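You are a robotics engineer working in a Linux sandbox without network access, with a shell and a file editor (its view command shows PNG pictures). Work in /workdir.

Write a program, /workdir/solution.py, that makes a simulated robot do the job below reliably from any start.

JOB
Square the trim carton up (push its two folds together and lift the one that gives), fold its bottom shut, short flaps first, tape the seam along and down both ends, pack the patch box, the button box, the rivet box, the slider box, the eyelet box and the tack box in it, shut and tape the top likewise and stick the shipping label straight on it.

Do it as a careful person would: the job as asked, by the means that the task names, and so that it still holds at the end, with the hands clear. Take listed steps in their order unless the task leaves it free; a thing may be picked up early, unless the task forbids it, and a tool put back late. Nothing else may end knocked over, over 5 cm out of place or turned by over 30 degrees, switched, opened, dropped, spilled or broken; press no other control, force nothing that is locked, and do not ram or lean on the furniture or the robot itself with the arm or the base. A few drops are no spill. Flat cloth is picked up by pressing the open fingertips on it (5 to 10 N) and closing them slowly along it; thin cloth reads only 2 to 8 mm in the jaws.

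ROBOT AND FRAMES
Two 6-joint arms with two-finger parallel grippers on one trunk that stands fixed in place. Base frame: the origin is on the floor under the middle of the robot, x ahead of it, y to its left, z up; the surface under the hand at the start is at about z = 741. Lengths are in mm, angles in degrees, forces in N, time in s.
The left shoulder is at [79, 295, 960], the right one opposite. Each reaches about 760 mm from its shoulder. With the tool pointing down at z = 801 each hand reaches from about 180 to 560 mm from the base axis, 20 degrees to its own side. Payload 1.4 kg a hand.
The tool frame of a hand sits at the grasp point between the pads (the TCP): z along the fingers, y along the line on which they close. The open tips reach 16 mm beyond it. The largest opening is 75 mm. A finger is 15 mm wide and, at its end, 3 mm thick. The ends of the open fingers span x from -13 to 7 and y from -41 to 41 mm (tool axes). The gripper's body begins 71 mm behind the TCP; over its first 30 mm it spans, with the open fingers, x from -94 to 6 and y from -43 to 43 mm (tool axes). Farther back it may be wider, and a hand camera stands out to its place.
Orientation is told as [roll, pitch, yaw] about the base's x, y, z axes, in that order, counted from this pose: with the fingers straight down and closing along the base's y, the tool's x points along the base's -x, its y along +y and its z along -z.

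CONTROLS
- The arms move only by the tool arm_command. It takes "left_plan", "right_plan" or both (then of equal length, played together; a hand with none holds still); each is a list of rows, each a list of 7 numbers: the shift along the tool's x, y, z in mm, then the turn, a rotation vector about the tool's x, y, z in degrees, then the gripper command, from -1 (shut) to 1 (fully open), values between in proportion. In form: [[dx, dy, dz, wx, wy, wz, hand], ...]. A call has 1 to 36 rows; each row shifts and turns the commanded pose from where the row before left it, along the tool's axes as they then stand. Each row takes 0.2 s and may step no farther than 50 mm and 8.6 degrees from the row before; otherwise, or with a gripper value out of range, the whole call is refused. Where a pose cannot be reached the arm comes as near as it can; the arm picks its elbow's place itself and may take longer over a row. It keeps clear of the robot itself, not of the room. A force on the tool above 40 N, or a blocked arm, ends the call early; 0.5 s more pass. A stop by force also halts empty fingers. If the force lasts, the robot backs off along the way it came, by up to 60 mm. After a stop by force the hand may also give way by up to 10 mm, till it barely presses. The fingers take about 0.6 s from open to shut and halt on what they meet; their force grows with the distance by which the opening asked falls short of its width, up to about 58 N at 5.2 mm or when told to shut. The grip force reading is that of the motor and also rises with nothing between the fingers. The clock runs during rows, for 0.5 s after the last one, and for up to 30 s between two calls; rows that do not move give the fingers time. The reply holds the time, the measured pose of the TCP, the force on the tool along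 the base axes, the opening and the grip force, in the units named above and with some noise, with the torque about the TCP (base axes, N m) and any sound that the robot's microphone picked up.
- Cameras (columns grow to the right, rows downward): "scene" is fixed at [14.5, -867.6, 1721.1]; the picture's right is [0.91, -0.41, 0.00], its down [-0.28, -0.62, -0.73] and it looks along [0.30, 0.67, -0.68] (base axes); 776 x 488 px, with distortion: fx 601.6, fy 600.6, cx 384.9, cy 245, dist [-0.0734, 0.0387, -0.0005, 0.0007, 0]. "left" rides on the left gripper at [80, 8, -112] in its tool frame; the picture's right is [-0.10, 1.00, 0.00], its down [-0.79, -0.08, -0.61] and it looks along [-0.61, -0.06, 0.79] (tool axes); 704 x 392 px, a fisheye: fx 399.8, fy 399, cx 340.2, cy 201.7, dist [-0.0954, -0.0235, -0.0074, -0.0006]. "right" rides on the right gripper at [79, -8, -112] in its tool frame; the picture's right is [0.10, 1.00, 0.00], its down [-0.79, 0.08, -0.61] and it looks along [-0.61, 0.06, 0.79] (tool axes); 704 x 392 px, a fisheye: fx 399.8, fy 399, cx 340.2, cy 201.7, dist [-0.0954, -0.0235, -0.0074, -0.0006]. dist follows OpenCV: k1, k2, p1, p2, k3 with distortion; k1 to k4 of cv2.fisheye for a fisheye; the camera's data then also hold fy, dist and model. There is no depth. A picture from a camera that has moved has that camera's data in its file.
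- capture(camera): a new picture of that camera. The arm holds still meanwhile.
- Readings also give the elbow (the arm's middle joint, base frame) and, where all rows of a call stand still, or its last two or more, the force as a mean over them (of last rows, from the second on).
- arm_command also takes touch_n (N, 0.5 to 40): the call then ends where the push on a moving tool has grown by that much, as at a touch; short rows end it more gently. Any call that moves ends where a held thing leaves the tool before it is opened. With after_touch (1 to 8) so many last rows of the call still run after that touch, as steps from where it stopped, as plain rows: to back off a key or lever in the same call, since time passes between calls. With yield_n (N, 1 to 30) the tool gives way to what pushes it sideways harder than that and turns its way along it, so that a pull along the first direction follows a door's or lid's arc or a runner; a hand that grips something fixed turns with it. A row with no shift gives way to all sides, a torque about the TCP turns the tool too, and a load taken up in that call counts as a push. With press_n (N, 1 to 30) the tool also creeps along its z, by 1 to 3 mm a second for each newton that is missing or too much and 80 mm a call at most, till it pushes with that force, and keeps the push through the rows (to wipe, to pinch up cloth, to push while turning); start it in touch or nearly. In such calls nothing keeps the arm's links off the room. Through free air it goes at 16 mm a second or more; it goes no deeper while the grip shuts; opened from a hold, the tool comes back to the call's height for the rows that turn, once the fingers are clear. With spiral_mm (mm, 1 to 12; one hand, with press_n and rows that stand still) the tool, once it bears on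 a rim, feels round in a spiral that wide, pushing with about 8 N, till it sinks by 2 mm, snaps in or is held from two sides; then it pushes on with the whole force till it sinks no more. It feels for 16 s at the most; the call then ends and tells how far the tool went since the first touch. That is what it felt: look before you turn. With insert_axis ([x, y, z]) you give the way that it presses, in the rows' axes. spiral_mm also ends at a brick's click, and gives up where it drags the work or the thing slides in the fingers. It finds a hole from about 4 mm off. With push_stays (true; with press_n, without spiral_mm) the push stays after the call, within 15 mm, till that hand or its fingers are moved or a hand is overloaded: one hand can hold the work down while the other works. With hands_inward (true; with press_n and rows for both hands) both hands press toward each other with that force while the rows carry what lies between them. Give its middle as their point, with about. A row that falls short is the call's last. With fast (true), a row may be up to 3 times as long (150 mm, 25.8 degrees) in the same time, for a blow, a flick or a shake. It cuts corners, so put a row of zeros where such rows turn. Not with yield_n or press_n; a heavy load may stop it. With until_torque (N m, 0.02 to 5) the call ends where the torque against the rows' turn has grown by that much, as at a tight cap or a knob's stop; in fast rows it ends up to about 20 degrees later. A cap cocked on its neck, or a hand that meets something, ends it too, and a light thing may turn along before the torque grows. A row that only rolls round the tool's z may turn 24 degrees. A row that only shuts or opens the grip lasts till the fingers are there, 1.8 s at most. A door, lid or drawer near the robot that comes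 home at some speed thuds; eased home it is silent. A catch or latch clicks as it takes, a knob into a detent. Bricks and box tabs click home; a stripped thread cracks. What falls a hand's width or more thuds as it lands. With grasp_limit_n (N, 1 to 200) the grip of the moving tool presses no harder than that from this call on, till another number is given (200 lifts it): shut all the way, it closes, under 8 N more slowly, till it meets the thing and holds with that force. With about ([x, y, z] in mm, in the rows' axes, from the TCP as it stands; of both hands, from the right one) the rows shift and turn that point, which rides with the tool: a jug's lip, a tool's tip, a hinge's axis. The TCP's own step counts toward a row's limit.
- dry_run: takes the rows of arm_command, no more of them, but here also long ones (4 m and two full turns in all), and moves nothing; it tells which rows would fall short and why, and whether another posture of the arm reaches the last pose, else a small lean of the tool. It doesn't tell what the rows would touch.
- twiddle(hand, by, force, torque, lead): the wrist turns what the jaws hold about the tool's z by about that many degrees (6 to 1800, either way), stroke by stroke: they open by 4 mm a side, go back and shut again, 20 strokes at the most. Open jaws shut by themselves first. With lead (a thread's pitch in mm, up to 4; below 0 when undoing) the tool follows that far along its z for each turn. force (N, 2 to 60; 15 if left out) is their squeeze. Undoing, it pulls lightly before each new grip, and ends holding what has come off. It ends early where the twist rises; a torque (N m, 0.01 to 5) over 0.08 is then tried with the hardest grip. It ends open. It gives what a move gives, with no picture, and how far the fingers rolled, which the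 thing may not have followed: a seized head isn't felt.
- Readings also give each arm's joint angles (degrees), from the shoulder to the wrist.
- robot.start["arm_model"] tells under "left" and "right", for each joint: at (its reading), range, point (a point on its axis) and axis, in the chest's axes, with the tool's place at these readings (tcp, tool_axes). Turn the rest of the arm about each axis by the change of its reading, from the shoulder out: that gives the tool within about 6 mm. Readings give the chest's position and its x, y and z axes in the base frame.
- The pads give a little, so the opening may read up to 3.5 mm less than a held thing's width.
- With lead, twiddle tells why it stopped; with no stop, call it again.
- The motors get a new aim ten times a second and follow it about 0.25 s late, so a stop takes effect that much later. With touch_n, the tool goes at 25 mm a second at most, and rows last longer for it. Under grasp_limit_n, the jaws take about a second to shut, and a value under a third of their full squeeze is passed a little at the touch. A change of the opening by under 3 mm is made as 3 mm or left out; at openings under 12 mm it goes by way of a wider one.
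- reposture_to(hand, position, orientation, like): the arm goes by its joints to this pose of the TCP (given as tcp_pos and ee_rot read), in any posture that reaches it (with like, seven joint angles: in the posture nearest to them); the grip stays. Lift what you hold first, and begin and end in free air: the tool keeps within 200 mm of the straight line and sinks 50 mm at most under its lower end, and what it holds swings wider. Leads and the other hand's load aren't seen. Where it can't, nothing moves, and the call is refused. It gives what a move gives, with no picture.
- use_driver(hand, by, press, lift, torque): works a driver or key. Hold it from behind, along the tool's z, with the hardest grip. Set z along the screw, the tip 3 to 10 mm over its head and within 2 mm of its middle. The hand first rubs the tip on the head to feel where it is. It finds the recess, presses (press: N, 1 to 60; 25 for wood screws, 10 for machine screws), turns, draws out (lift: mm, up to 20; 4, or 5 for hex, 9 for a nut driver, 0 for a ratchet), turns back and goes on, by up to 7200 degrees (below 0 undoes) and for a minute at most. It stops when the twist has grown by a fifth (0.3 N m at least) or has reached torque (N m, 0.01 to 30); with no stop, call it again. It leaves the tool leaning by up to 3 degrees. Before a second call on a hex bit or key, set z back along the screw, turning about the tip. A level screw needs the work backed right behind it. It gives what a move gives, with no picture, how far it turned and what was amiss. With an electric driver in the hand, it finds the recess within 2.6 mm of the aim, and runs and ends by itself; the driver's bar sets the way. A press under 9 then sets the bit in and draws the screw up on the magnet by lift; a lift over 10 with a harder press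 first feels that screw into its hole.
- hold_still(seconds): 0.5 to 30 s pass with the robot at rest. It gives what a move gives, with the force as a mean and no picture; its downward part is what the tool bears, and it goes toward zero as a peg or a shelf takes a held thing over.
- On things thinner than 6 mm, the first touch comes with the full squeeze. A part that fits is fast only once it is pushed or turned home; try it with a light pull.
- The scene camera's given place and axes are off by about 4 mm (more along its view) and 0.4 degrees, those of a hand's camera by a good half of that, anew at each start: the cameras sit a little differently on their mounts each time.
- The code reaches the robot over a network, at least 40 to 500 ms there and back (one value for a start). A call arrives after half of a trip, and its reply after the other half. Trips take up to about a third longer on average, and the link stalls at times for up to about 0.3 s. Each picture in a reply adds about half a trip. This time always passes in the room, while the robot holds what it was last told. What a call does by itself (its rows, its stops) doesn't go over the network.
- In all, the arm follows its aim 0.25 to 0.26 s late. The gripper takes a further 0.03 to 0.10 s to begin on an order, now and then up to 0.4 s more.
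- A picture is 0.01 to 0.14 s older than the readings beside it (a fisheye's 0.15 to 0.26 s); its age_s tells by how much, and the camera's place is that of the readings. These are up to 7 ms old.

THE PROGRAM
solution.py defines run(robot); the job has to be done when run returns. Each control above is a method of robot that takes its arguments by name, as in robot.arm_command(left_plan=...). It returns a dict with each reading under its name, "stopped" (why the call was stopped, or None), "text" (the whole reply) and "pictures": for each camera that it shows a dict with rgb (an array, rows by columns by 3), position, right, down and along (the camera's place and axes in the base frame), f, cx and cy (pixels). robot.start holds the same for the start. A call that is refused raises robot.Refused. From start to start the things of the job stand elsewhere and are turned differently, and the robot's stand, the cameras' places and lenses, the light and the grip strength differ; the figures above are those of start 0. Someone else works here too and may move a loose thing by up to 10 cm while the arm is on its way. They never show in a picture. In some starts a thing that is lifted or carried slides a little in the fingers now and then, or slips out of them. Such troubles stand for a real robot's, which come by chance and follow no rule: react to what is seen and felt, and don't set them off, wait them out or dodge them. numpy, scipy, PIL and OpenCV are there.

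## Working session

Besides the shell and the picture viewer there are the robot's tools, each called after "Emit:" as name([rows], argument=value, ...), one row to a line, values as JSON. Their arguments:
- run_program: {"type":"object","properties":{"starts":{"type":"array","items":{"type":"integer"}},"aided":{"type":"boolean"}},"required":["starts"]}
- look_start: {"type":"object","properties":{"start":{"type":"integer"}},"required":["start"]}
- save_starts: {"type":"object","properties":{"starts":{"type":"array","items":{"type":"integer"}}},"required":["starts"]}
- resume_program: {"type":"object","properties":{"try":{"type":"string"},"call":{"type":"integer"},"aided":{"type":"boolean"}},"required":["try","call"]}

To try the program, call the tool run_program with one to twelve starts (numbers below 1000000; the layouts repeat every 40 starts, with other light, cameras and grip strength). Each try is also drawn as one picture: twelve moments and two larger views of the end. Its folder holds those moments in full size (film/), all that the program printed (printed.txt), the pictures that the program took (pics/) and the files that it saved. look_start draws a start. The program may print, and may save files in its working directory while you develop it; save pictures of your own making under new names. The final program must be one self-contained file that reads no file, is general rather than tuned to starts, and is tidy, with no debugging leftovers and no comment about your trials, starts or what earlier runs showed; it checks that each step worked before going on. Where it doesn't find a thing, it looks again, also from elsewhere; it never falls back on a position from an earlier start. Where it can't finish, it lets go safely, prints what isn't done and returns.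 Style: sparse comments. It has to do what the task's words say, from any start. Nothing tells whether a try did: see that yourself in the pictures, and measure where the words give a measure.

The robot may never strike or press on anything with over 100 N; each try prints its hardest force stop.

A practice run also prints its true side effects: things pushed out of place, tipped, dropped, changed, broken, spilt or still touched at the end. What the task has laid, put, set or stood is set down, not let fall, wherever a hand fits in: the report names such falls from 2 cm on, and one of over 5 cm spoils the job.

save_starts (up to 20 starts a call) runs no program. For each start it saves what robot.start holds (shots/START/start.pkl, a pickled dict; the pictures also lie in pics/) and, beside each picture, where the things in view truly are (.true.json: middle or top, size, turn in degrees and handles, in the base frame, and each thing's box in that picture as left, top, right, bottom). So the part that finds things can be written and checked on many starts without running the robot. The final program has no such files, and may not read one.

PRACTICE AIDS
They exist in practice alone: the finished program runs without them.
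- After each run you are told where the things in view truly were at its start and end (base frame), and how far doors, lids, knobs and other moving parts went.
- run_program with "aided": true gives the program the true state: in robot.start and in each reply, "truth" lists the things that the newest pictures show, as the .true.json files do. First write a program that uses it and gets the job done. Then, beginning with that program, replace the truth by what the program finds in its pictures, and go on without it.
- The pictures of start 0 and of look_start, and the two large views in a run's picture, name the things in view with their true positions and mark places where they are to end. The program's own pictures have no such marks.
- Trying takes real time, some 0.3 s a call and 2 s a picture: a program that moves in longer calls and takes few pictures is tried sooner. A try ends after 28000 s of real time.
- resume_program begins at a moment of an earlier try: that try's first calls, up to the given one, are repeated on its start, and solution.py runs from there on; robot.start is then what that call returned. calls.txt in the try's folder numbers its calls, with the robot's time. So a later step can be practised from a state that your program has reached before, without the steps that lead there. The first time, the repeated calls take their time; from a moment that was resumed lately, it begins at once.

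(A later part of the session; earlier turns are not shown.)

```bash
cd /workdir; ls runs/126_start230 | head -30; cat src/h_boxes.py
```

```text
calls.txt
film
film.png
pics
printed.txt
solution.py

    # ------------------------------------------------------------ the boxes

    def mind_boxes(self, but=None):
        self.arms.room["boxes"] = [box for name, box in self.boxes.items() if name != but]

    def look_for_box(self, name, views=()):
        """A box that left the fingers over the open carton and is nowhere on the table has fallen in."""
        room, is_open = self.arms.room, self.carton and self.carton.end[2] > 0.5
        others = room["leaflet"] + room["feeder"] + [(centre, R, half + 35) for centre, R, half in room["gun"]]
        others += [self.carton.body(), *self.carton.panels()] if is_open else []

        def find(pictures):
            box = find_box(pictures, name, self.table, others, self.boxes.values(), tipped=not views)
            return box or self.lost_over_carton and len(pictures) > len(SEARCH)

        self.boxes.pop(name, None)
        self.mind_boxes()
        box = self.look_for(name, find, "left", views)
        note("%s found" % name, found=box)
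        if isinstance(box, tuple):
            self.boxes[name] = box
        self.lost_over_carton = False
        self.mind_boxes()

    def see_box(self, s, name, guess, others=()):
        """Takes over where a box lies, from close by, and also some others if they show well."""
        view = self.arms.picture(s)
        box = fit_box(view, name, guess)
        note(name, keep=("box", [view], name, guess), found=box)
        if box is None:
            raise Failed("the %s is not where it was" % name)
        self.boxes[name] = on_table(box)
        for other in others:
            if showing([view], self.boxes[other][0], faces(box)):
                seen = fit_box(view, other, self.boxes[other], 0.45)
                if seen and (seen[2] == self.boxes[other][2]).all():
                    self.boxes[other] = on_table(seen)
                note(other, found=self.boxes[other])
        return box

    def see_box_again(self, s, name, guess, afar):
        """From very near, a neighbour may hide the box; the hand then draws back for the look."""
        with suppress(Failed):
            return self.see_box(s, name, guess)
        near = self.arms.cmd[s]
        self.arms.go(**{s: [afar] * 3})
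        box = self.see_box(s, name, guess)
        self.arms.go(step=20, **{s: near})
        return box

    def grasp(self, s, name, how):
        """Shuts a hand on a box; returns the box's pose in the hand."""
        arms, box, self.handled = self.arms, self.boxes[name], name
        afar = back(box_grip(box, *how), 85)
        self.mind_boxes()
        self.park(OTHER[s])
        arms.travel(grip=OPEN, still=2, **{s: afar})
        for ahead in (30, 0):
            guess, box = box, self.see_box(s, name, box, self.neighbours([name])) if ahead else self.see_box_again(s, name, box, afar)
            self.mind_boxes(name)
            pose = box_grip(box, *how)
            with arms.supposing(OPEN, "table"):
                room = arms.ease(s, [pose, back(pose, 30)])
            self.leeway[name] += 8 * (room < 0)
            if room < 0 or (box[2] != guess[2]).any() or norm((box[0] - guess[0]) @ pose[1] / (2, 1, 3)) > 10 + ahead / 2:
                self.handled = None
                raise Failed("the %s lies otherwise than planned for" % name)
            arms.reach(s, back(pose, ahead), 3 if ahead else 1, 15 + ahead / 6)
        arms.jaws(s, SHUT, grasp_limit_n=14)
        width = arms.jaws(s, SHUT)
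        if not -5 < width - 2 * box[2][how[0]] < 3 + abs(how[3]) / 3:
            raise Failed("the %s is not in the fingers" % name)
        centre, R = in_hand(arms.pose(s), box[0], box[1])
        arms.holds[s], self.taken_at[s], self.leeway[name] = width - abs(how[3]) / 3, pose, 0
        note("grasped %s %s w %.1f" % (name, how, width))
        return centre * V(1, 0, 1), R

    def pick(self, s, name, how):
        arms, held, half = self.arms, self.grasp(s, name, how), self.boxes[name][2]
        arms.load[s] = np.array([[*held[0] + held[1] @ ((half - 14) * V(i, j, -1)), 16] for i in (1, -1) for j in (1, -1)])
        arms.go(step=20, **{s: arms.first_in_reach(s, raised(arms.cmd[s], 50), back(raised(arms.cmd[s], 30), 25), back(arms.cmd[s], 60))})
        return held

    def leave_box(self, s, name, goal):
        arms = self.arms
        arms.release(s)
        arms.jaws(s, OPEN)
        arms.go(**{s: [back(arms.cmd[s], 70)] * 3})
        self.see_box(s, name, goal)
        self.mind_boxes()
        self.handled = None

    def packing_grip(self, box):
        return self.arms.easiest("left", [(how, approach(box_grip(box, *how))) for how in ((1, 1, 0, 0, -10), (1, -1, 0, 0, -10))])

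    def free_grips(self, box, leeway):
        """The hands and grips that have room around a box, the surest first."""
        grips = [(axis, flip, lean, twist, end * np.sign(lean) * (box[2][1 - axis] - 12)) for end in (0, 1) for twist in (0, 15, -15, 30, -30)
                 for lean in (0, 15, 25, 35, 42, 50, -15, -28)[end:] for axis in (1, 0) for flip in (1, -1) if axis or not twist or box[2][0] < 30]
        grips.sort(key=lambda how: 2 * (how[0] == 0 and box[2][0] > 30) + (not 0 <= how[2] < 45))
        return ((s, how) for s in SIDES for how in grips if self.arms.ease(s, approach(box_grip(box, *how)), 5) > 6 + leeway)

    def has_room(self, box):
        room = self.arms.room
        return self.table.holds(footprint([box])) and distance(footprint([box]), room["boxes"] + room["carton"] + room["leaflet"]) > 8

    def rolling_grip(self, box):
        """The room, and the best hand and grip, for rolling a box that has tipped over back onto a broad side."""
        options = [(-99, None)]
        for s, flip, lean in itertools.product(SIDES, (1, -1), (40, 50, 30)):
            way, goal = box_roll(box, flip, lean)
            if self.has_room(goal):
                options.append((self.arms.ease(s, [back(way[0], 85), *way, back(way[-1], 70)], 0), (s, flip, lean)))
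        return max(options, key=lambda option: option[0])

    def next_grip(self, box):
        return self.rolling_grip(box) if is_tipped(box) else self.packing_grip(box)

    def lay_flat(self, name, s, flip, lean):
        self.grasp(s, name, (0, flip, lean, 0))
        way, goal = box_roll(self.boxes[name], flip, lean)
        self.arms.go(step=10, **{s: way[1:]})
        self.leave_box(s, name, goal)

    def plan_nudge(self, box, leeway):
        """The hand, way, slant and length of a push that brings a box toward where it can be gripped; or None."""
        arms, pushes = self.arms, []
        for way in (rz(angle) @ box[1][:, 0] for angle in range(0, 360, 90)):
            clear = itertools.takewhile(lambda far, way=way: self.has_room(shifted(box, way * far)), range(30, 211, 20))
            with arms.supposing(OPEN):
                pushes += itertools.islice(((far, way) for far in clear if any(self.free_grips(shifted(box, way * (far - 10)), leeway))), 1)
        slants = [slanted(lean, spin) for lean in (0, 20, -20, 35, -35, 48, -48, 60, -60) for spin in range(0, 360, 15)]
        for depth, (far, way), s in itertools.product((14, 6, 0), sorted(pushes, key=lambda push: push[0] - 15 * push[1][1]), SIDES):
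            far = min(far, 60 if depth else 30)
            options = ((R, box_nudge(box, way, R) + box_nudge(box, way, R, far + 9)) for R in slants if depth_behind(way, R) > depth)
            with arms.supposing(SHUT):
                room, R = arms.easiest(s, options, 12)
            if room > 6:
                note("nudge %s %s depth %.0f from %s by %s room %.0f" % (s, I(R[:, 2] * 100), depth_behind(way, R), box[0][:2], I(way * far), room))
                return s, way, R, far
        return None

    def nudge(self, name):
        """Pushes a box that no hand can grip; tells whether there is room for that."""
        arms, guess = self.arms, self.boxes[name]
        self.mind_boxes(name)
        plan = self.plan_nudge(guess, self.leeway[name])
        if not plan:
            return False
        (s, way, R, far), self.handled = plan, name
        self.mind_boxes()
        self.park(OTHER[s])
        arms.travel(grip=SHUT, still=4, **{s: box_nudge(guess, way, R)[2]})
        box = self.see_box(s, name, guess)
        if norm((box[0] - guess[0])[:2]) < 15 and (box[2] == guess[2]).all():
            start, end = box_nudge(box, way, R), box_nudge(box, way, R, far + 9)
            arms.reach(s, start[1], 2)
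            arms.reach(s, start[0], 2, step=8)
            if depth_behind(way, R) > 6:
                for part in np.linspace(0, far + 9, 4)[1:]:
                    arms.reach(s, box_nudge(box, way, R, part)[0], step=8)
            else:
                arms.go(step=6, **{s: [arms.bend(s, pose, way * pull - EZ * 3, TIP) for pose, pull in ((start[0], 0), (end[0], 1))]})
            arms.go(step=12, **{s: end[1:] + end[2:] * 2})
            self.see_box(s, name, shifted(box, way * far))
        self.mind_boxes()
        self.handled = None
        return True

    def intrusion(self, spot):
        """How far a spot lies inside the area that the work on the carton takes."""
        return max(0, np.interp(spot[0], (520, 660), (self.work_edge, 190)) - spot[1])

    def plan_shift(self, name):
        """The hand, grip and goal that move a box out of the work area and to where it can be packed, as far as may be; or None."""
        arms, box = self.arms, self.boxes[name]
        self.mind_boxes(name)
        others = np.array([b[0][:2] for b in arms.room["boxes"]] + [(0, 0)])
        grid = [V(x, y) for x in range(270, 641, 20) for y in range(100, 561, 20) if x > self.table.near + 45 and y < self.table.left - 28]

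        def elbow_room(spot):
            return np.linalg.norm(others - spot, axis=1).min()

        def merit(spot):
            far = norm(spot - V(60, 300))
            return min(elbow_room(spot), 100) - abs(far - 370) / 6 - max(far - 485, 0) - abs(spot[1] - 380) / 20

        def options(s, how, spot):
            goals = (box_at(box, spot, yaw) for yaw in range(0, 360, 15))
            goals = [goal for goal in goals if apart([goal], arms.room["boxes"]) > 12 and self.has_room(goal)]
            rooms = [arms.ease(s, approach(box_grip(goal, *how), 70), 7) for goal in goals]
            return [(min(room, self.next_grip(goal)[0]), (s, how, goal)) for room, goal in zip(rooms, goals) if room > 8]

        grid = sorted((p for p in grid if norm(p - box[0][:2]) > 30 and elbow_room(p) > 60), key=merit, reverse=True)
        grips = list(itertools.islice(self.free_grips(box, self.leeway[name]), 5))
        if grips and grips[0][0] == "left":
            depths = [0, *range(20, int(self.intrusion(box[0])) - 29, 20)]
            tiers = [[p for p in grid if depth - 20 < self.intrusion(p) <= depth] for depth in depths]
        else:
            tiers = [[p for p in grid if norm(p - V(60, -300)) < 660]]
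        for spots in tiers:
            plans = []
            for (s, how), spot in itertools.product(grips, spots[:40]):
                plans += options(s, how, spot) if s == grips[0][0] else []
                if any(room > 8 for room, _ in plans):
                    break
            if plans:
                return best(plans)
        return None

    def shift_one(self, names):
        """Moves the first of these boxes that can be moved; tells whether there was one."""
        for name in names:
            with self.arms.supposing(OPEN):
                plan = self.plan_shift(name)
            if plan:
                s, how, goal = plan
                note("shift %s %s %s from %s to %s" % (name, s, how, self.boxes[name][0][:2], goal[0][:2]))
                pose = holding(self.pick(s, name, how), *goal[:2])
                self.arms.travel(**{s: raised(pose, 50)})
                self.arms.reach(s, raised(pose, -2), step=20)
                self.leave_box(s, name, goal)
                return True
        return False

    def neighbours(self, names):
        return [other for other, box in self.boxes.items() if other not in names
                and min(norm(box[0] - self.boxes[name][0]) for name in names) < 150]

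    def free(self, names):
        """Moves one of these boxes, or else one that is in their way, at a pinch with tighter grips; tells whether it could."""
        if self.shift_one(names) or any(map(self.nudge, names)) or self.shift_one(self.neighbours(names)):
            return True
        tight = [name for name in names if self.leeway[name]]
        self.leeway.update(dict.fromkeys(tight, 0))
        return bool(tight) and self.free(tight)

    def clear_work_area(self, move, depth):
        for _ in range(14):
            names = sorted((name for name, box in self.boxes.items() if self.intrusion(box[0]) > depth), key=lambda name: self.boxes[name][0][0])
            if not names or not move(names):
                break
        self.mind_boxes()

    def make_room(self):
        self.work_edge = max(300, self.squaring_place("boxes").centre[1] + 380)
        self.clear_work_area(self.shift_one, 5)
        self.centre_flat_carton()
        self.clear_work_area(self.free, 45)
        self.clear_work_area(self.shift_one, 5)

    def pack(self, name):
        self.settle((392, 35), -15, 16, 5)
        self.work_edge = 240
        for _ in range(8):
            if name not in self.boxes:
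                return
            self.mind_boxes(name)
            with self.arms.supposing(OPEN):
                room, how = self.next_grip(self.boxes[name])
            if room < 6 + self.leeway[name]:
                if not self.free([name]):
                    break
            elif is_tipped(self.boxes[name]):
                self.lay_flat(name, *how)
            else:
                self.put_in(name, self.pick("left", name, how))
        self.handled = name
        raise Failed("the %s cannot be reached" % name)

    def put_in(self, name, held):
        arms, carton = self.arms, self.carton
        side, height, roll = SLOTS[name]
        half, out = BOXES[name] / 2, np.sign(side)
        floor = V(*carton.centre[:2], TABLE + 4)

        def over_slot(up):
            tilt, R = turn(carton.seam, roll * out), carton.R
            R = R @ rz(180) if holding(held, floor, R)[1][:, 0] @ carton.seam < 0 else R
            return holding(held, floor + EZ * (height + up) + carton.across * side + tilt @ (carton.across * out * half[1] + EZ * half[2]), tilt @ R)

        way = [(floor + EZ * z - carton.seam * (10 + 100 * tip) + carton.across * 6,
                axes(-EZ - (carton.seam + carton.across * 0.6) * tip, carton.seam)) for z, tip in ((240, 0.25), (160, 0), (85 + height * 0.9, 0))]
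        arms.travel(left=way[0])
        arms.go(left=way[1:], step=25)
        arms.reach("left", over_slot(40), 3, tolerance=2)
        arms.reach("left", over_slot(-1))
        arms.release("left")
        arms.jaws("left", opening(2 * half[1] + 7))
        arms.reach("left", back(over_slot(0), 28))
        arms.go(left=way[:0:-1], step=25)
        view = arms.picture("left")
        note("packed", self, keep=("packed", [view], name, carton))
        arms.go(left=way[0])
        if not in_carton([view], name, carton):
            raise Failed("the %s is not in the carton" % name)
        del self.boxes[name]
        self.handled = None
        if not self.boxes:
            self.watch()
```

View /workdir/runs/126_start230/film.png

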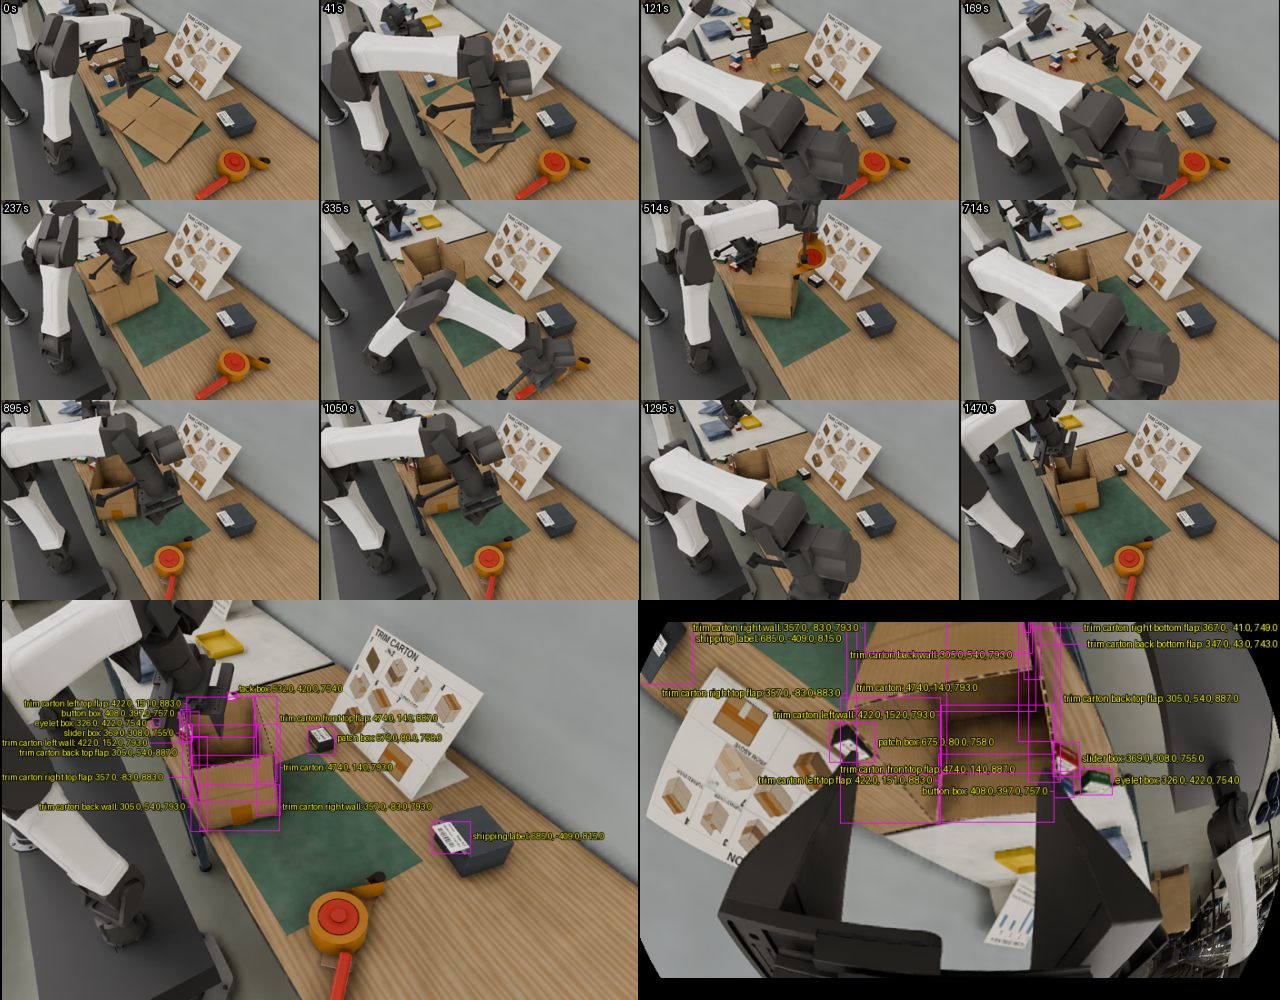

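View /workdir/runs/126_start231/film.png

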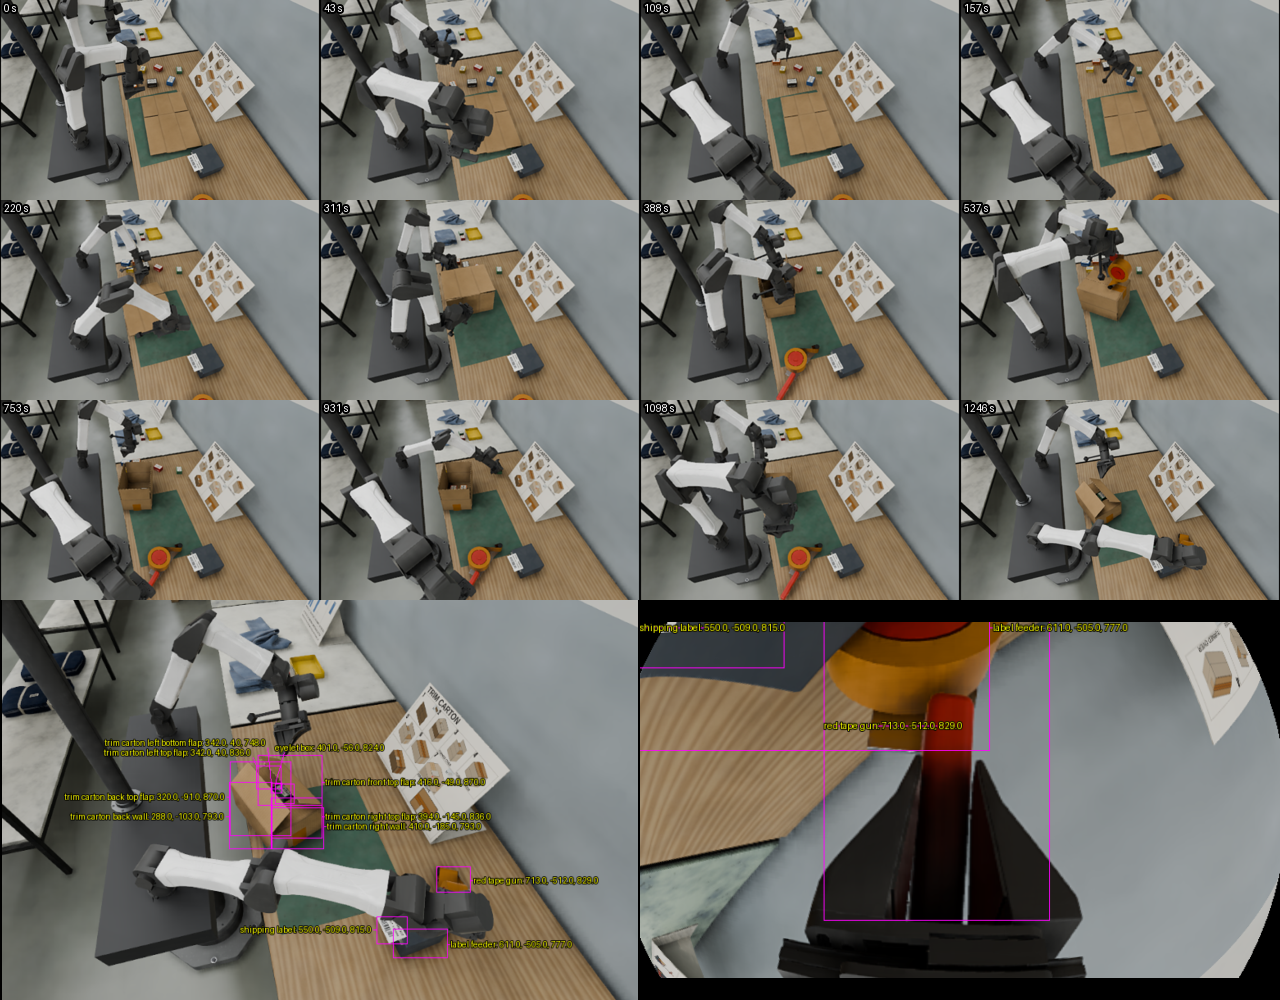

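```bash
cd /workdir && head -c 600 runs/126_start231/calls.txt; echo; tail -50 runs/126_start231/calls.txt | cut -c1-220; ls runs/126_start231/pics | tail -8
```

```text
1 2.5 s arm_command
2 2.7 s capture
3 3.0 s capture
4 5.6 s arm_command
5 5.8 s capture
6 6.1 s capture
7 9.0 s arm_command
8 9.1 s capture
9 9.4 s capture
10 16.3 s arm_command
11 16.5 s capture
12 16.8 s capture
13 22.3 s arm_command
14 22.5 s capture
15 22.8 s capture
16 27.8 s arm_command
17 28.0 s capture
18 28.3 s capture
19 33.4 s arm_command
20 33.5 s capture
21 33.8 s capture
22 37.9 s arm_command
23 38.1 s capture
24 38.4 s capture
25 42.8 s arm_command
26 43.0 s capture
27 43.3 s capture
28 47.5 s arm_command
29 47.7 s capture
30 48.0 s capture
31 82.0 s arm_command
32 84.5 s arm_co
597 1142.5 s arm_command
598 1145.2 s arm_command
599 1149.0 s arm_command
600 1153.0 s arm_command
601 1153.1 s capture
602 1153.4 s capture
603 1156.1 s arm_command
604 1156.3 s capture
605 1156.5 s capture
606 1166.4 s arm_command
607 1166.6 s capture
608 1168.5 s arm_command
609 1168.7 s capture
610 1170.4 s arm_command
611 1171.5 s arm_command
612 1173.2 s arm_command
613 1175.5 s arm_command
614 1178.4 s arm_command
615 1183.1 s arm_command
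616 1191.1 s arm_command
617 1192.6 s arm_command
618 1192.8 s capture
619 1195.0 s arm_command
620 1196.3 s arm_command
621 1198.1 s arm_command
622 1199.6 s arm_command
623 1200.9 s arm_command
624 1202.0 s arm_command
625 1203.1 s arm_command
626 1204.8 s arm_command
627 1206.1 s arm_command
628 1207.2 s arm_command
629 1208.7 s arm_command
630 1210.8 s arm_command
631 1212.7 s arm_command
632 1214.7 s arm_command
633 1221.2 s arm_command
634 1223.1 s arm_command
635 1225.4 s arm_command
636 1227.7 s arm_command
637 1228.6 s arm_command
638 1229.5 s arm_command
639 1230.4 s arm_command
640 1231.3 s arm_command
641 1232.6 s arm_command
642 1234.3 s arm_command
643 1240.5 s arm_command
644 1244.2 s arm_command
645 1245.1 s arm_command
646 1246.0 s arm_command
659_right.json
659_right.png
661_right.json
661_right.png
663_right.json
663_right.png
672_left.json
672_left.png
```

```bash
cd /workdir && cat src/f_job.py
```

```text
# ---------------------------------------------------------------- the job

# Joint angles, left and right, that show the table from many sides and tell the arms' errors apart.
LOOKS = (((2, -1, 94, 75, 90, 2), (46, 2, 116, 31, 116, 22)), ((6, 29, 59, 77, 79, -35), (39, 29, 78, 53, 109, 11)),
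         ((5, 40, 67, 75, 84, -85), (48, 1, 121, 12, 109, -11)), ((-14, 17, 134, -49, 57, -55), (6, 14, 129, 17, 25, 79)),
         ((-15, 16, 112, 63, 37, -49), (8, 35, 83, 46, 52, -64)), ((46, 32, 86, 61, 132, 66), (-16, 29, 123, -42, 33, 80)),
         ((33, 2, 128, 11, 111, 47), (-15, 14, 119, 6, 56, -57)), ((45, 13, 104, 2, 133, -23), (1, 12, 85, 64, 103, 31)),
         ((41, 11, 109, 46, 127, -95), (-34, 8, 84, 75, 89, -3)), ((34, -11, 96, 71, 83, -16), (34, -11, 96, 71, 83, -16)))
SEARCH = ((-13, -12, 108, 74, 101, 26), (-19, 28, 70, 80, 91, 95), (5, -4, 95, 78, 90, 0), (-17, 12, 75, 75, 81, -71),
          (-17, 4, 82, 67, 115, -100), (20, 12, 85, 73, 112, -62), (34, -11, 96, 71, 83, -16))
WATCH, ASIDE = (V(*LOOKS[-1][0]), V(15, -25, 80, 78, 95, -50)), V(-25, -5, 92, 70, 90, 0)
GUN = "tape gun"

# Angle, radius, lean, jaw gap, torque and slope of the push, as the fingertips follow a flap.
# A finger only grips while it lies within some 40 degrees of the card, hence the small leans at first.
BRACE = (0, -8, 33, 75)
SHORT_FOLD = ((0, 62, 30, 75, 60, 75), (15, 62, 22, 75, 220, 60), (28, 61, 11, 75, 300, 47), (40, 60, 2, 75, 330, 37), (58, 58, 16, 75, 360, 22),
              (75, 58, 26, 75, 380, 10), (90, 60, 30, 75, 400, 0), (105, 60, 28, 73, 420, 0), (120, 60, 26, 62, 440, 0),
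              (135, 60, 24, 50, 400, 0), (146, 60, 20, 40, 260, 0), (158, 60, 12, 28, 140, 0))
LONG_FOLD = ((0, 66, 32, 75, 80, 75), (10, 66, 28, 75, 240, 70), (20, 66, 20, 75, 360, 62), (30, 66, 20, 75, 430, 54), (42, 64, 25, 75, 470, 44),
             (53, 62, 28, 75, 480, 34), (64, 61, 30, 75, 480, 24), (76, 60, 31, 75, 480, 14), (90, 60, 30, 75, 520, 2))

# Across the seam and height of each box's inner lower edge, and its roll while it is set down.
# Two stacks in the middle leave the short flaps room to be bent in.
SLOTS = dict(zip(BOXES, ((-12, 0, 14), (7, 0, 4), (-15, 36, 8), (9, 34, 4), (-16, 66, 5), (10, 64, 4))))


class Job:
    def __init__(self, robot):
        self.arms = Arms(robot)
        self.carton = self.table = self.label = self.gun = self.gun_home = self.gun_held = None
        self.boxes, self.taken_at, self.leeway = {}, {}, dict.fromkeys(BOXES, 0)
        self.handled, self.loose, self.work_edge, self.strips = None, (), 300, 0
        self.lost_over_carton = self.taped = self.label_tried = False

    # ------------------------------------------------------------ looking

    def survey(self):
        arms, views = self.arms, []
        arms.room.update(unknown=[block((500, 0, 760), (350, 700, 75))], leaflet=[block((760, 0, 860), (140, 400, 140))])
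        for left, right in LOOKS:
            arms.travel(left=V(*left), right=V(*right), grip=OPEN, still=2, margin=20)
            views += [arms.picture(s) for s in SIDES]
        arms.correct(fit_errors(arms.nominal, views))
        arms.gain = {s: white_balance([view for view in views if view.side == s]) for s in SIDES}
        for view in views:
            view.gain, (view.p, view.R) = arms.gain[view.side], camera_pose(arms.nominal[view.side], view, arms.error[view.side])
        note("survey", keep=("survey", views))
        self.table = Table(views)
        arms.room["leaflet"] = [find_leaflet(views) or arms.room["leaflet"][0]]
        self.label = self.look_for("label", partial(find_label, table=self.table), "right", views)
        arms.room["feeder"] = feeder_blocks(self.label)
        self.look_for_gun(views)
        for name in reversed(BOXES):
            self.look_for_box(name, views)
        self.expect(self.look_for("carton", find_flat_carton, "right", views))
        del arms.room["unknown"]
        note("found", self, check=views)

    def look_for(self, name, find, first, views=()):
        """Finds a thing in some pictures, or else in more that one hand and then the other takes of the table."""
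        views = list(views)
        found = views and find(views)
        for s in (first, OTHER[first]):
            if not found:
                self.park(OTHER[s])
                for joints in SEARCH:
                    self.arms.travel(grip=OPEN, still=2, **{s: V(*joints)})
                    views.append(self.arms.picture(s))
                note("search %s" % name, keep=("search", views, name))
                found = find(views)
        if not found:
            raise Failed("the %s is not to be seen" % name)
        return found

    def expect(self, carton):
        self.carton = carton
        self.arms.room["carton"] = carton.panels()

    def watch(self, looks=1):
        """Looks at the carton from above and takes over where and how it stands."""
        views, fit = [], (0, None)
        for k, joints in enumerate(WATCH, 1):
            if fit[0] < 0.19:
                self.arms.travel(grip=OPEN, still=2, left=joints, right=joints)
                views += [self.arms.picture(s) for s in SIDES]
                fit = fit_carton(views, self.carton, self.loose) if k >= looks else fit
        if fit[0] < 0.19:
            fit = max(fit, fit_carton(views, self.carton, self.loose, wide=True), key=lambda fit: fit[0])
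        evident, carton = fit
        note("watch", keep=("carton", views, self.carton, self.loose), found=carton)
        if evident < 0.1:
            raise Failed("the carton is not to be seen")
        self.expect(carton)
        return carton

    def park(self, s):
        if np.abs(self.arms.aim(s) - PARK).max() > 5:
            self.arms.travel(**{s: PARK})

    def put_back(self, s):
        """Sets what a hand holds down where it was taken."""
        arms = self.arms
        for away in (V(15, 0, 70), V(45, 0, 30), V(-30, 0, 40)):
            with suppress(Failed):
                arms.go(step=15, **{s: (arms.pose(s)[0] + away, arms.pose(s)[1])})
            with suppress(Failed):
                arms.travel(speed=0.7, **{s: raised(self.taken_at[s], 45)})
                arms.release(s)
                arms.go(step=12, **{s: raised(self.taken_at[s], 2)})
            if arms.holds[s] is None:
                return
        raise Failed("a held thing cannot be set down")

    def let_go(self):
        """Puts back what the hands hold, opens them and draws back those that are down among the things."""
        arms = self.arms
        if self.carton:
            self.expect(self.carton)
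        for s in sorted(SIDES, key=lambda s: arms.holds[s] is not None):
            if arms.holds[s] is not None:
                self.put_back(s)
            arms.release(s)
            if arms.clearance({side: arms.aim(side) for side in SIDES}, [s]) < 15 or arms.point(s, TIP)[2] < TABLE + 90:
                with suppress(HeldBack):
                    arms.go(rows=3, **{s: (*arms.pose(s), max(arms.grip[s], opening(arms.width(s) + 15)))})
                with suppress(HeldBack):
                    arms.go(step=15, **{s: arms.first_in_reach(s, back(arms.pose(s), 55), raised(arms.pose(s), 55), arms.pose(s))})

    def recover(self):
        """After a mishap: frees the hands, and looks again at the carton and at what was being handled."""
        if self.handled in BOXES and self.carton.end[2] > 0.5:
            self.lost_over_carton |= distance([V(*self.arms.pose("left")[0][:2], TABLE + 50)], [self.carton.body()]) < 10
        self.let_go()
        if "unknown" in self.arms.room:
            return
        self.watch(2 if self.loose else 1)
        if self.handled == GUN:
            self.look_for_gun()
        elif self.handled:
            self.look_for_box(self.handled)
        self.handled = None

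    # ------------------------------------------------------------ squaring and moving the carton

    def squaring_room(self, carton, *without):
        """The room for squaring the carton where it lies, and the pitch that keeps the right hand off the feeder."""
        arms = self.arms
        outline = np.array([carton.centre + carton.seam * u + carton.end * v for u in range(-208, 209, 52) for v in (-135, 0, 135)])
        with arms.supposing(OPEN, "carton", "table", *without):
            room = min(distance(outline, sum(arms.room.values(), [])), arms.ease("left", Squaring(carton).key_poses("left")), 22)
            right, pitch = arms.easiest("right", ((pitch, Squaring(carton, pitch).key_poses("right")) for pitch in range(0, -43, -6)), min(room, 14))
        return min(room, right), pitch or 0

    def squaring_place(self, *without):
        def merit(carton):
            (room, pitch), (x, y, _) = self.squaring_room(carton, *without), carton.centre
            return room + pitch / 5 - abs(carton.yaw) / 2 - abs(x - 400) / 20 - max((y + 100) / 10, (-100 - y) / 30)

        places = [(x, y) for x in range(400, 309, -15) for y in range(-140, -19, 15) if x == 400 or x - 70 > self.table.near]
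        return max((self.carton.rested(place, lying(yaw)) for place in places for yaw in (0, 5, -5)), key=merit)

    def centre_flat_carton(self):
        """Sees to it that the flat carton lies where both hands get at its folds; tells whether it does."""
        goal = self.squaring_place()
        most_room, least_pitch = self.squaring_room(goal)
        for drags in range(5):
            carton, (room, pitch) = self.carton, self.squaring_room(self.carton)
            note("flat carton from %s %.0f room %s to %s %.0f room %s" % (I(carton.centre), carton.yaw, I(self.squaring_room(carton)), I(goal.centre), goal.yaw, I(self.squaring_room(goal))))
            if (abs(carton.yaw) < 10 and carton.centre[0] < 425 and room > min(14, most_room - 3) - 3 * drags
                    and pitch >= least_pitch - 6 - 6 * drags):
                return True
            self.drag(goal)
        return False

    def drag(self, goal):
        """Drags the flat carton under two fingertips."""
        arms, carton = self.arms, self.carton
        lag = {s: np.zeros(3) for s in SIDES}

        def slant(s, near):
            """The room, and the best pitches at the start and at the goal, of a fingertip that is set near toward the robot."""
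            rooms, pitches = zip(*(max((min(15, arms.ease(s, [Squaring(at).on_top(s, near, pitch, h)[0] for h in (0, 55)])) - abs(pitch) / 20, pitch)
                                       for pitch in (0, -12, -24, 12, 24)) for at in (carton, goal)))
            return min(rooms), (near, pitches)

        def pressing(at, f, force, h=8):
            aims = {s: Squaring(at).on_top(s, near, np.interp(f, (0, 1), pitches), h) for s, (near, pitches) in how.items()}
            return {s: arms.bend(s, pose, lag[s] - EZ * force, tip) for s, (pose, tip) in aims.items()}

        with arms.supposing(SHUT, "carton", "table"):
            how = {s: best(slant(s, near) for near in (0, 35, -20, -35)) for s in SIDES}
        arms.travel(grip=SHUT, **pressing(carton, 0, 0, 55))
        arms.room["carton"] = []
        arms.go(step=12, **pressing(carton, 0, 8))
        for f in (0.15, 0.35, 0.55, 0.75, 0.9, 1, 1):
            at = carton.rested(carton.centre + (goal.centre - carton.centre) * f, lying(carton.yaw + (goal.yaw - carton.yaw) * f * f))
            arms.go(step=12, **pressing(at, f * f, 8))
            felt = {s: 0.25 * lag[s] + 0.75 * arms.force(s, TIP) * V(1, 1, 0) for s in SIDES}
            pinch = at.seam * (at.seam @ (felt["left"] - felt["right"])) / 2
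            lag.update({s: np.clip(felt[s] - pinch * SIGN[s], -7, 7) for s in SIDES})
            note("drag %.1f lag %s %s" % (f, *lag.values()), self)
        lag.update({s: np.zeros(3) for s in SIDES})
        arms.go(step=12, **pressing(goal, 1, 0, 55))
        self.expect(goal)
        self.watch()

    def squeeze(self, plan, left, right, push, down=(4, 0), step=8):
        """Both hands push toward each other; returns the height of the right fingertip."""
        arms = self.arms
        with suppress(HeldBack):
            arms.go(step=step, **{s: arms.bend(s, pose, plan.right * SIGN[s] * push - EZ * weight, point)
                                  for s, (pose, point), weight in zip(SIDES, (left, right), down)})
        note("both %d" % push, self, plan.pivot, plan.right)
        return arms.point("right", right[1])[2]

    def lead(self, plan, angle, right):
        torque = min(700, 100 + 20 * (angle - self.carton.shear))
        push = torque * (LONG + SHORT * cos(angle)) / (2 * LONG * SHORT * sin(angle))
        self.squeeze(plan, plan.left_fold(), right, push, (6, torque / (2 * LONG)))
        plan.butt(self.arms.point("left", TIP))

    def open_up(self):
        """Squeezes the folds of the flat carton till it gives, and leads the right one up and over."""
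        arms, plan = self.arms, Squaring(self.carton, self.squaring_room(self.carton)[1])
        arms.travel(left=plan.left_fold(14, 45)[0], right=plan.right_fold(20, 45)[0], grip=SHUT, margin=20)
        arms.room["carton"] = []
        self.squeeze(plan, plan.left_fold(12), plan.right_fold(20), 0, (3, 2), 15)
        # A leaning fingertip that bears on the table would jam when it is pushed ahead.
        self.squeeze(plan, plan.left_fold(12), plan.right_fold(20, 4), 0, (3, 0))
        plan.butt(arms.point("left", TIP))
        self.squeeze(plan, plan.left_fold(), plan.right_fold(0), 5, (5, 1))
        lifted = self.squeeze(plan, plan.left_fold(), plan.right_fold(0, 34), 8)
        for push in range(12, 33, 4):
            if self.squeeze(plan, plan.left_fold(), plan.right_fold(0, 34), push, step=5) > lifted + 9:
                break
        for row in plan.ARC:
            self.lead(plan, row[0], plan.arc(*row))
        arms.go(left=[plan.left_fold()[0], plan.left_fold(15, 5)[0], plan.left_fold(40, 40)[0]], step=12,
                right=[plan.arc(90, -16, -17)[0], plan.arc(60, 0, -5, 10)[0], plan.arc(55, 0, -5, 50)[0]])
        self.expect(Carton(self.carton.centre, self.carton.R, 55).rested(plan.pivot - plan.right * (LONG - SHORT * cos(55)), self.carton.R))

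    def overbend(self):
        """Bends the half-open carton past square, so that it springs back to square."""
        arms, shear, plan = self.arms, self.carton.shear, Squaring(self.carton)
        arms.travel(left=plan.left_fold(14, 45)[0], right=plan.astride(shear, off=22, up=25)[0], grip={"left": SHUT, "right": OPEN}, margin=20)
        arms.room["carton"] = []
        self.squeeze(plan, plan.left_fold(12), plan.astride(shear, off=18), 0, (3, 0), 15)
        plan.butt(arms.point("left", TIP))
        for angle in [*np.arange(shear, 95, 14), 100, 108]:
            self.lead(plan, angle, plan.astride(angle))

        def press(angle, push, down, off=0, up=0):
            pose, point = plan.astride(angle, plan.PRESSER, off, up)
            return arms.bend("right", pose, -plan.right * push - EZ * down, point)

        arms.go(left=[plan.left_fold(45, 25)[0], plan.left_fold(120, 70)[0]], right=press(110, 2, 6), step=20)
        arms.go(right=[press(angle, 2.5, 10) for angle in (112, 123, 135)], step=8)
        note("over", self, plan.pivot, plan.right)
        arms.go(right=arms.cmd["right"], rows=12)
        arms.go(right=[press(122, 0, 3), press(105, 0, 0, 5, 4), press(90, 0, 0, 15, 15), press(80, 0, 0, 25, 65)], step=12)
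        self.expect(Carton(self.carton.centre, self.carton.R, 87).rested(plan.pivot - plan.right * LONG, self.carton.R))

    def square_up(self):
        for _ in range(6):
            if self.carton.shear > 78:
                return
            if self.carton.shear > 30:
                self.overbend()
            elif self.centre_flat_carton():
                self.open_up()
            self.watch()
        raise Failed("the carton does not stay square")

    def clamp(self, axis, place, R):
        """The least room that a carry leaves with the best grips of both hands, and that carry."""
        clamp = Clamp(self.carton, axis, place, R)
        with self.arms.supposing(SHUT, "carton"):
            rooms, clamp.how = zip(*(self.arms.easiest(s, clamp.options(s), 18 if self.carton.R[2, 1] < -0.5 and self.carton.flaps.max() < 45 else 99) for s in SIDES))
        note("clamp %s %s" % (np.round(rooms), clamp.how))
        return min(rooms), clamp

    def carry(self, clamp):
        arms = self.arms

        def poses(stages):
            hands = {s: [(clamp.hand(s, carton, *how, off), force) for carton, off, force in stages] for s, how in zip(SIDES, clamp.how)}
            return {s: [arms.bend(s, pose, (EZ * 0.055 - out) * force, tip) for (pose, out, tip), force in hands[s]] for s in SIDES}

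        arms.travel(grip=SHUT, **{s: way[0] for s, way in poses([(clamp.start, 35, 0)]).items()})
        arms.room["carton"] = []
        arms.go(step=10, **poses([(clamp.start, 0, 0), (clamp.start, 0, 10)]))
        for way in (clamp.way[:5], clamp.way[5:]):
            arms.go(step=14, **poses([(carton, 0, 10) for carton in way]))
            note("carry", self, clamp=clamp)
        arms.go(step=12, **poses([(clamp.way[-1], 0, 0), (clamp.way[-1], 35, 0)]))
        self.expect(self.carton.rested(clamp.way[-1].centre, clamp.way[-1].R))
        self.watch()

    def bring(self, place, R, within=20, askew=6):
        """Carries the carton to a place between both hands; at a steep slant they take it by its long walls."""
        for _ in range(4):
            if self.carton.near(place, R, within, askew):
                return
            if self.carton.yaw < 44:
                room, clamp = self.clamp(0, place, R)
            else:
                room, clamp = self.clamp(1, place, R) if R[1, 0] < cos(30) else self.clamp(1, (420, -25), upright(37))
            if room < -4:
                break
            self.carry(clamp)
        raise Failed("the hands cannot carry the carton from where it is")

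    def stand_on_its_top(self):
        if self.carton.end[2] < 0.5:
            self.bring((430, -15), lying(0))
        self.bring((380, -10), upright(0), 30, 10)

    def turn_over(self):
        """Two quarter turns away from the robot."""
        self.loose = ()
        if self.carton.end[2] > 0.5:
            self.bring((435, 0), upright(0))
        if self.carton.end[2] > -0.5:
            self.bring((415, 0), turn(EY, 90) @ upright(0))
        self.bring((380, 15), turn(EY, 180) @ upright(0), 30, 10)
        self.expect(self.carton.other_end())

    def slide(self, place, yaw):
        """Slides the open carton by a long flap; tells whether the hand gets at it."""
        arms, carton = self.arms, self.carton
        way = [carton.rested(carton.centre[:2] * (1 - f) + V(*place) * f, upright(carton.yaw * (1 - f) + yaw * f)) for f in np.linspace(0, 1, 9)]
        with arms.supposing(opening(45), "carton"):
            if abs(carton.flaps[2]) > 12 or arms.ease("left", [back(nip(carton), 75), *map(nip, way)]) < 2:
                return False
        arms.travel(left=back(nip(carton), 75), right=ASIDE, grip=opening(45))
        arms.go(left=nip(carton), step=20)
        arms.jaws("left", SHUT, grasp_limit_n=200)
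        arms.room["carton"] = []
        arms.go(left=[nip(c) for c in way[1:]], step=15)
        arms.reach("left", nip(way[-1]), 2, tolerance=4)
        arms.jaws("left", opening(45))
        arms.go(left=back(arms.cmd["left"], 80))
        self.expect(way[-1])
        self.watch()
        return True

    def settle(self, place, yaw, within, askew):
        """Sees to it that the standing carton is at a place."""
        for _ in range(3):
            if self.carton.near(place, upright(yaw), within, askew) or not self.slide(place, yaw):
                break
        self.bring(place, upright(yaw), within, askew)

    # ------------------------------------------------------------ folding

    def fold(self, flaps, tilts, plan, away):
        """Each hand in turn folds a flap, pushing as much harder as it lags, while the other braces the wall across."""
        arms, carton = self.arms, self.carton
        flaps, tilts = dict(zip(SIDES, flaps)), dict(zip(SIDES, tilts))

        def touch(s, row, off=0):
            return fingertip_on_flap(carton, flaps[s], *row[:4], np.interp(row[0], (45, 90), tilts[s]), off)

        rows, forces = {"left": BRACE, "right": plan[0]}, dict.fromkeys(SIDES, np.zeros(3))
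        arms.travel(grip=OPEN, **{s: touch(s, rows[s], 28)[0] for s in SIDES})
        note("at the flaps", self)
        arms.room["carton"] = []
        for other, s in OTHER.items():
            out, extra = carton.hinge(flaps[s])[1], V(0.5, 0)
            if rows[s] == BRACE:
                arms.go(step=15, **{s: [touch(s, row, 12)[0] for row in (BRACE, plan[0])]})
            for rows[s] in plan:
                angle, radius, _, _, torque, slope = rows[s]
                into_and_along = np.array([-out * cos(angle - less) - EZ * sin(angle - less) for less in (4, 94)])
                forces[s] = (-out * sin(slope) - EZ * cos(slope)) * torque / (radius * sin(angle + slope)) + extra @ into_and_along
                forces[other] = forces[other] * EZ - out * (forces[s] @ out) * (angle < 100)
                aims = {hand: touch(hand, rows[hand]) for hand in SIDES}
                arms.go(step=9, **{hand: arms.bend(hand, pose, forces[hand], tip) for hand, (pose, tip) in aims.items()})
                extra = np.clip(extra + 0.75 * into_and_along @ (arms.force(s, aims[s][1]) - forces[s]), (0, -1.5), (13 - torque / radius, 2.5))
                note("fold %d extra %.1f %.1f" % (angle, *extra) + "".join(" %s in %d up %d" % (h[0], *((arms.point(h, t) - p[0] - p[1] @ t) @ V(-carton.hinge(flaps[h])[1], EZ).T)) for h, (p, t) in aims.items()), self)
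        arms.go(rows=10, **arms.cmd)
        arms.go(step=12, **{s: [touch(s, row)[0] for row in away] for s in SIDES})

    def fold_short_flaps(self):
        self.settle((385, 10), -3, 40, 16)
        self.loose, self.taped, self.strips = (1, 3), False, 0
        self.fold((1, 3), ((28, 14), (28, 14)), SHORT_FOLD, ((120, 60, 26, 70), (90, 61, 30, 75), (60, 64, 38, 75), (30, 120, 50, 75)))
        self.carton.flaps[[1, 3]] = 95
        self.expect(self.carton)
        if self.watch(2).flaps[[1, 3]].min() < 83:
            raise Failed("a short flap springs back")

    def taping_place(self):
        """At this slant both arms have room, and the gun passes the label's feeder."""
        return (423, max(-56, footprint(self.arms.room["feeder"])[:, 1].max() + 155)), 52

    def fold_long_flaps(self):
        self.loose = (0, 2)
        self.settle(*self.taping_place(), 14, 3.5)
        self.fold((0, 2), ((42, 39), (12, 3)), LONG_FOLD, ((70, 64, 35, 75), (45, 68, 42, 75), (25, 125, 42, 75)))
        self.carton.flaps[[0, 2]] = 50
        self.expect(self.carton)
        if self.watch(2).flaps[[0, 2]].min() < 40:
            raise Failed("a long flap springs back")
```

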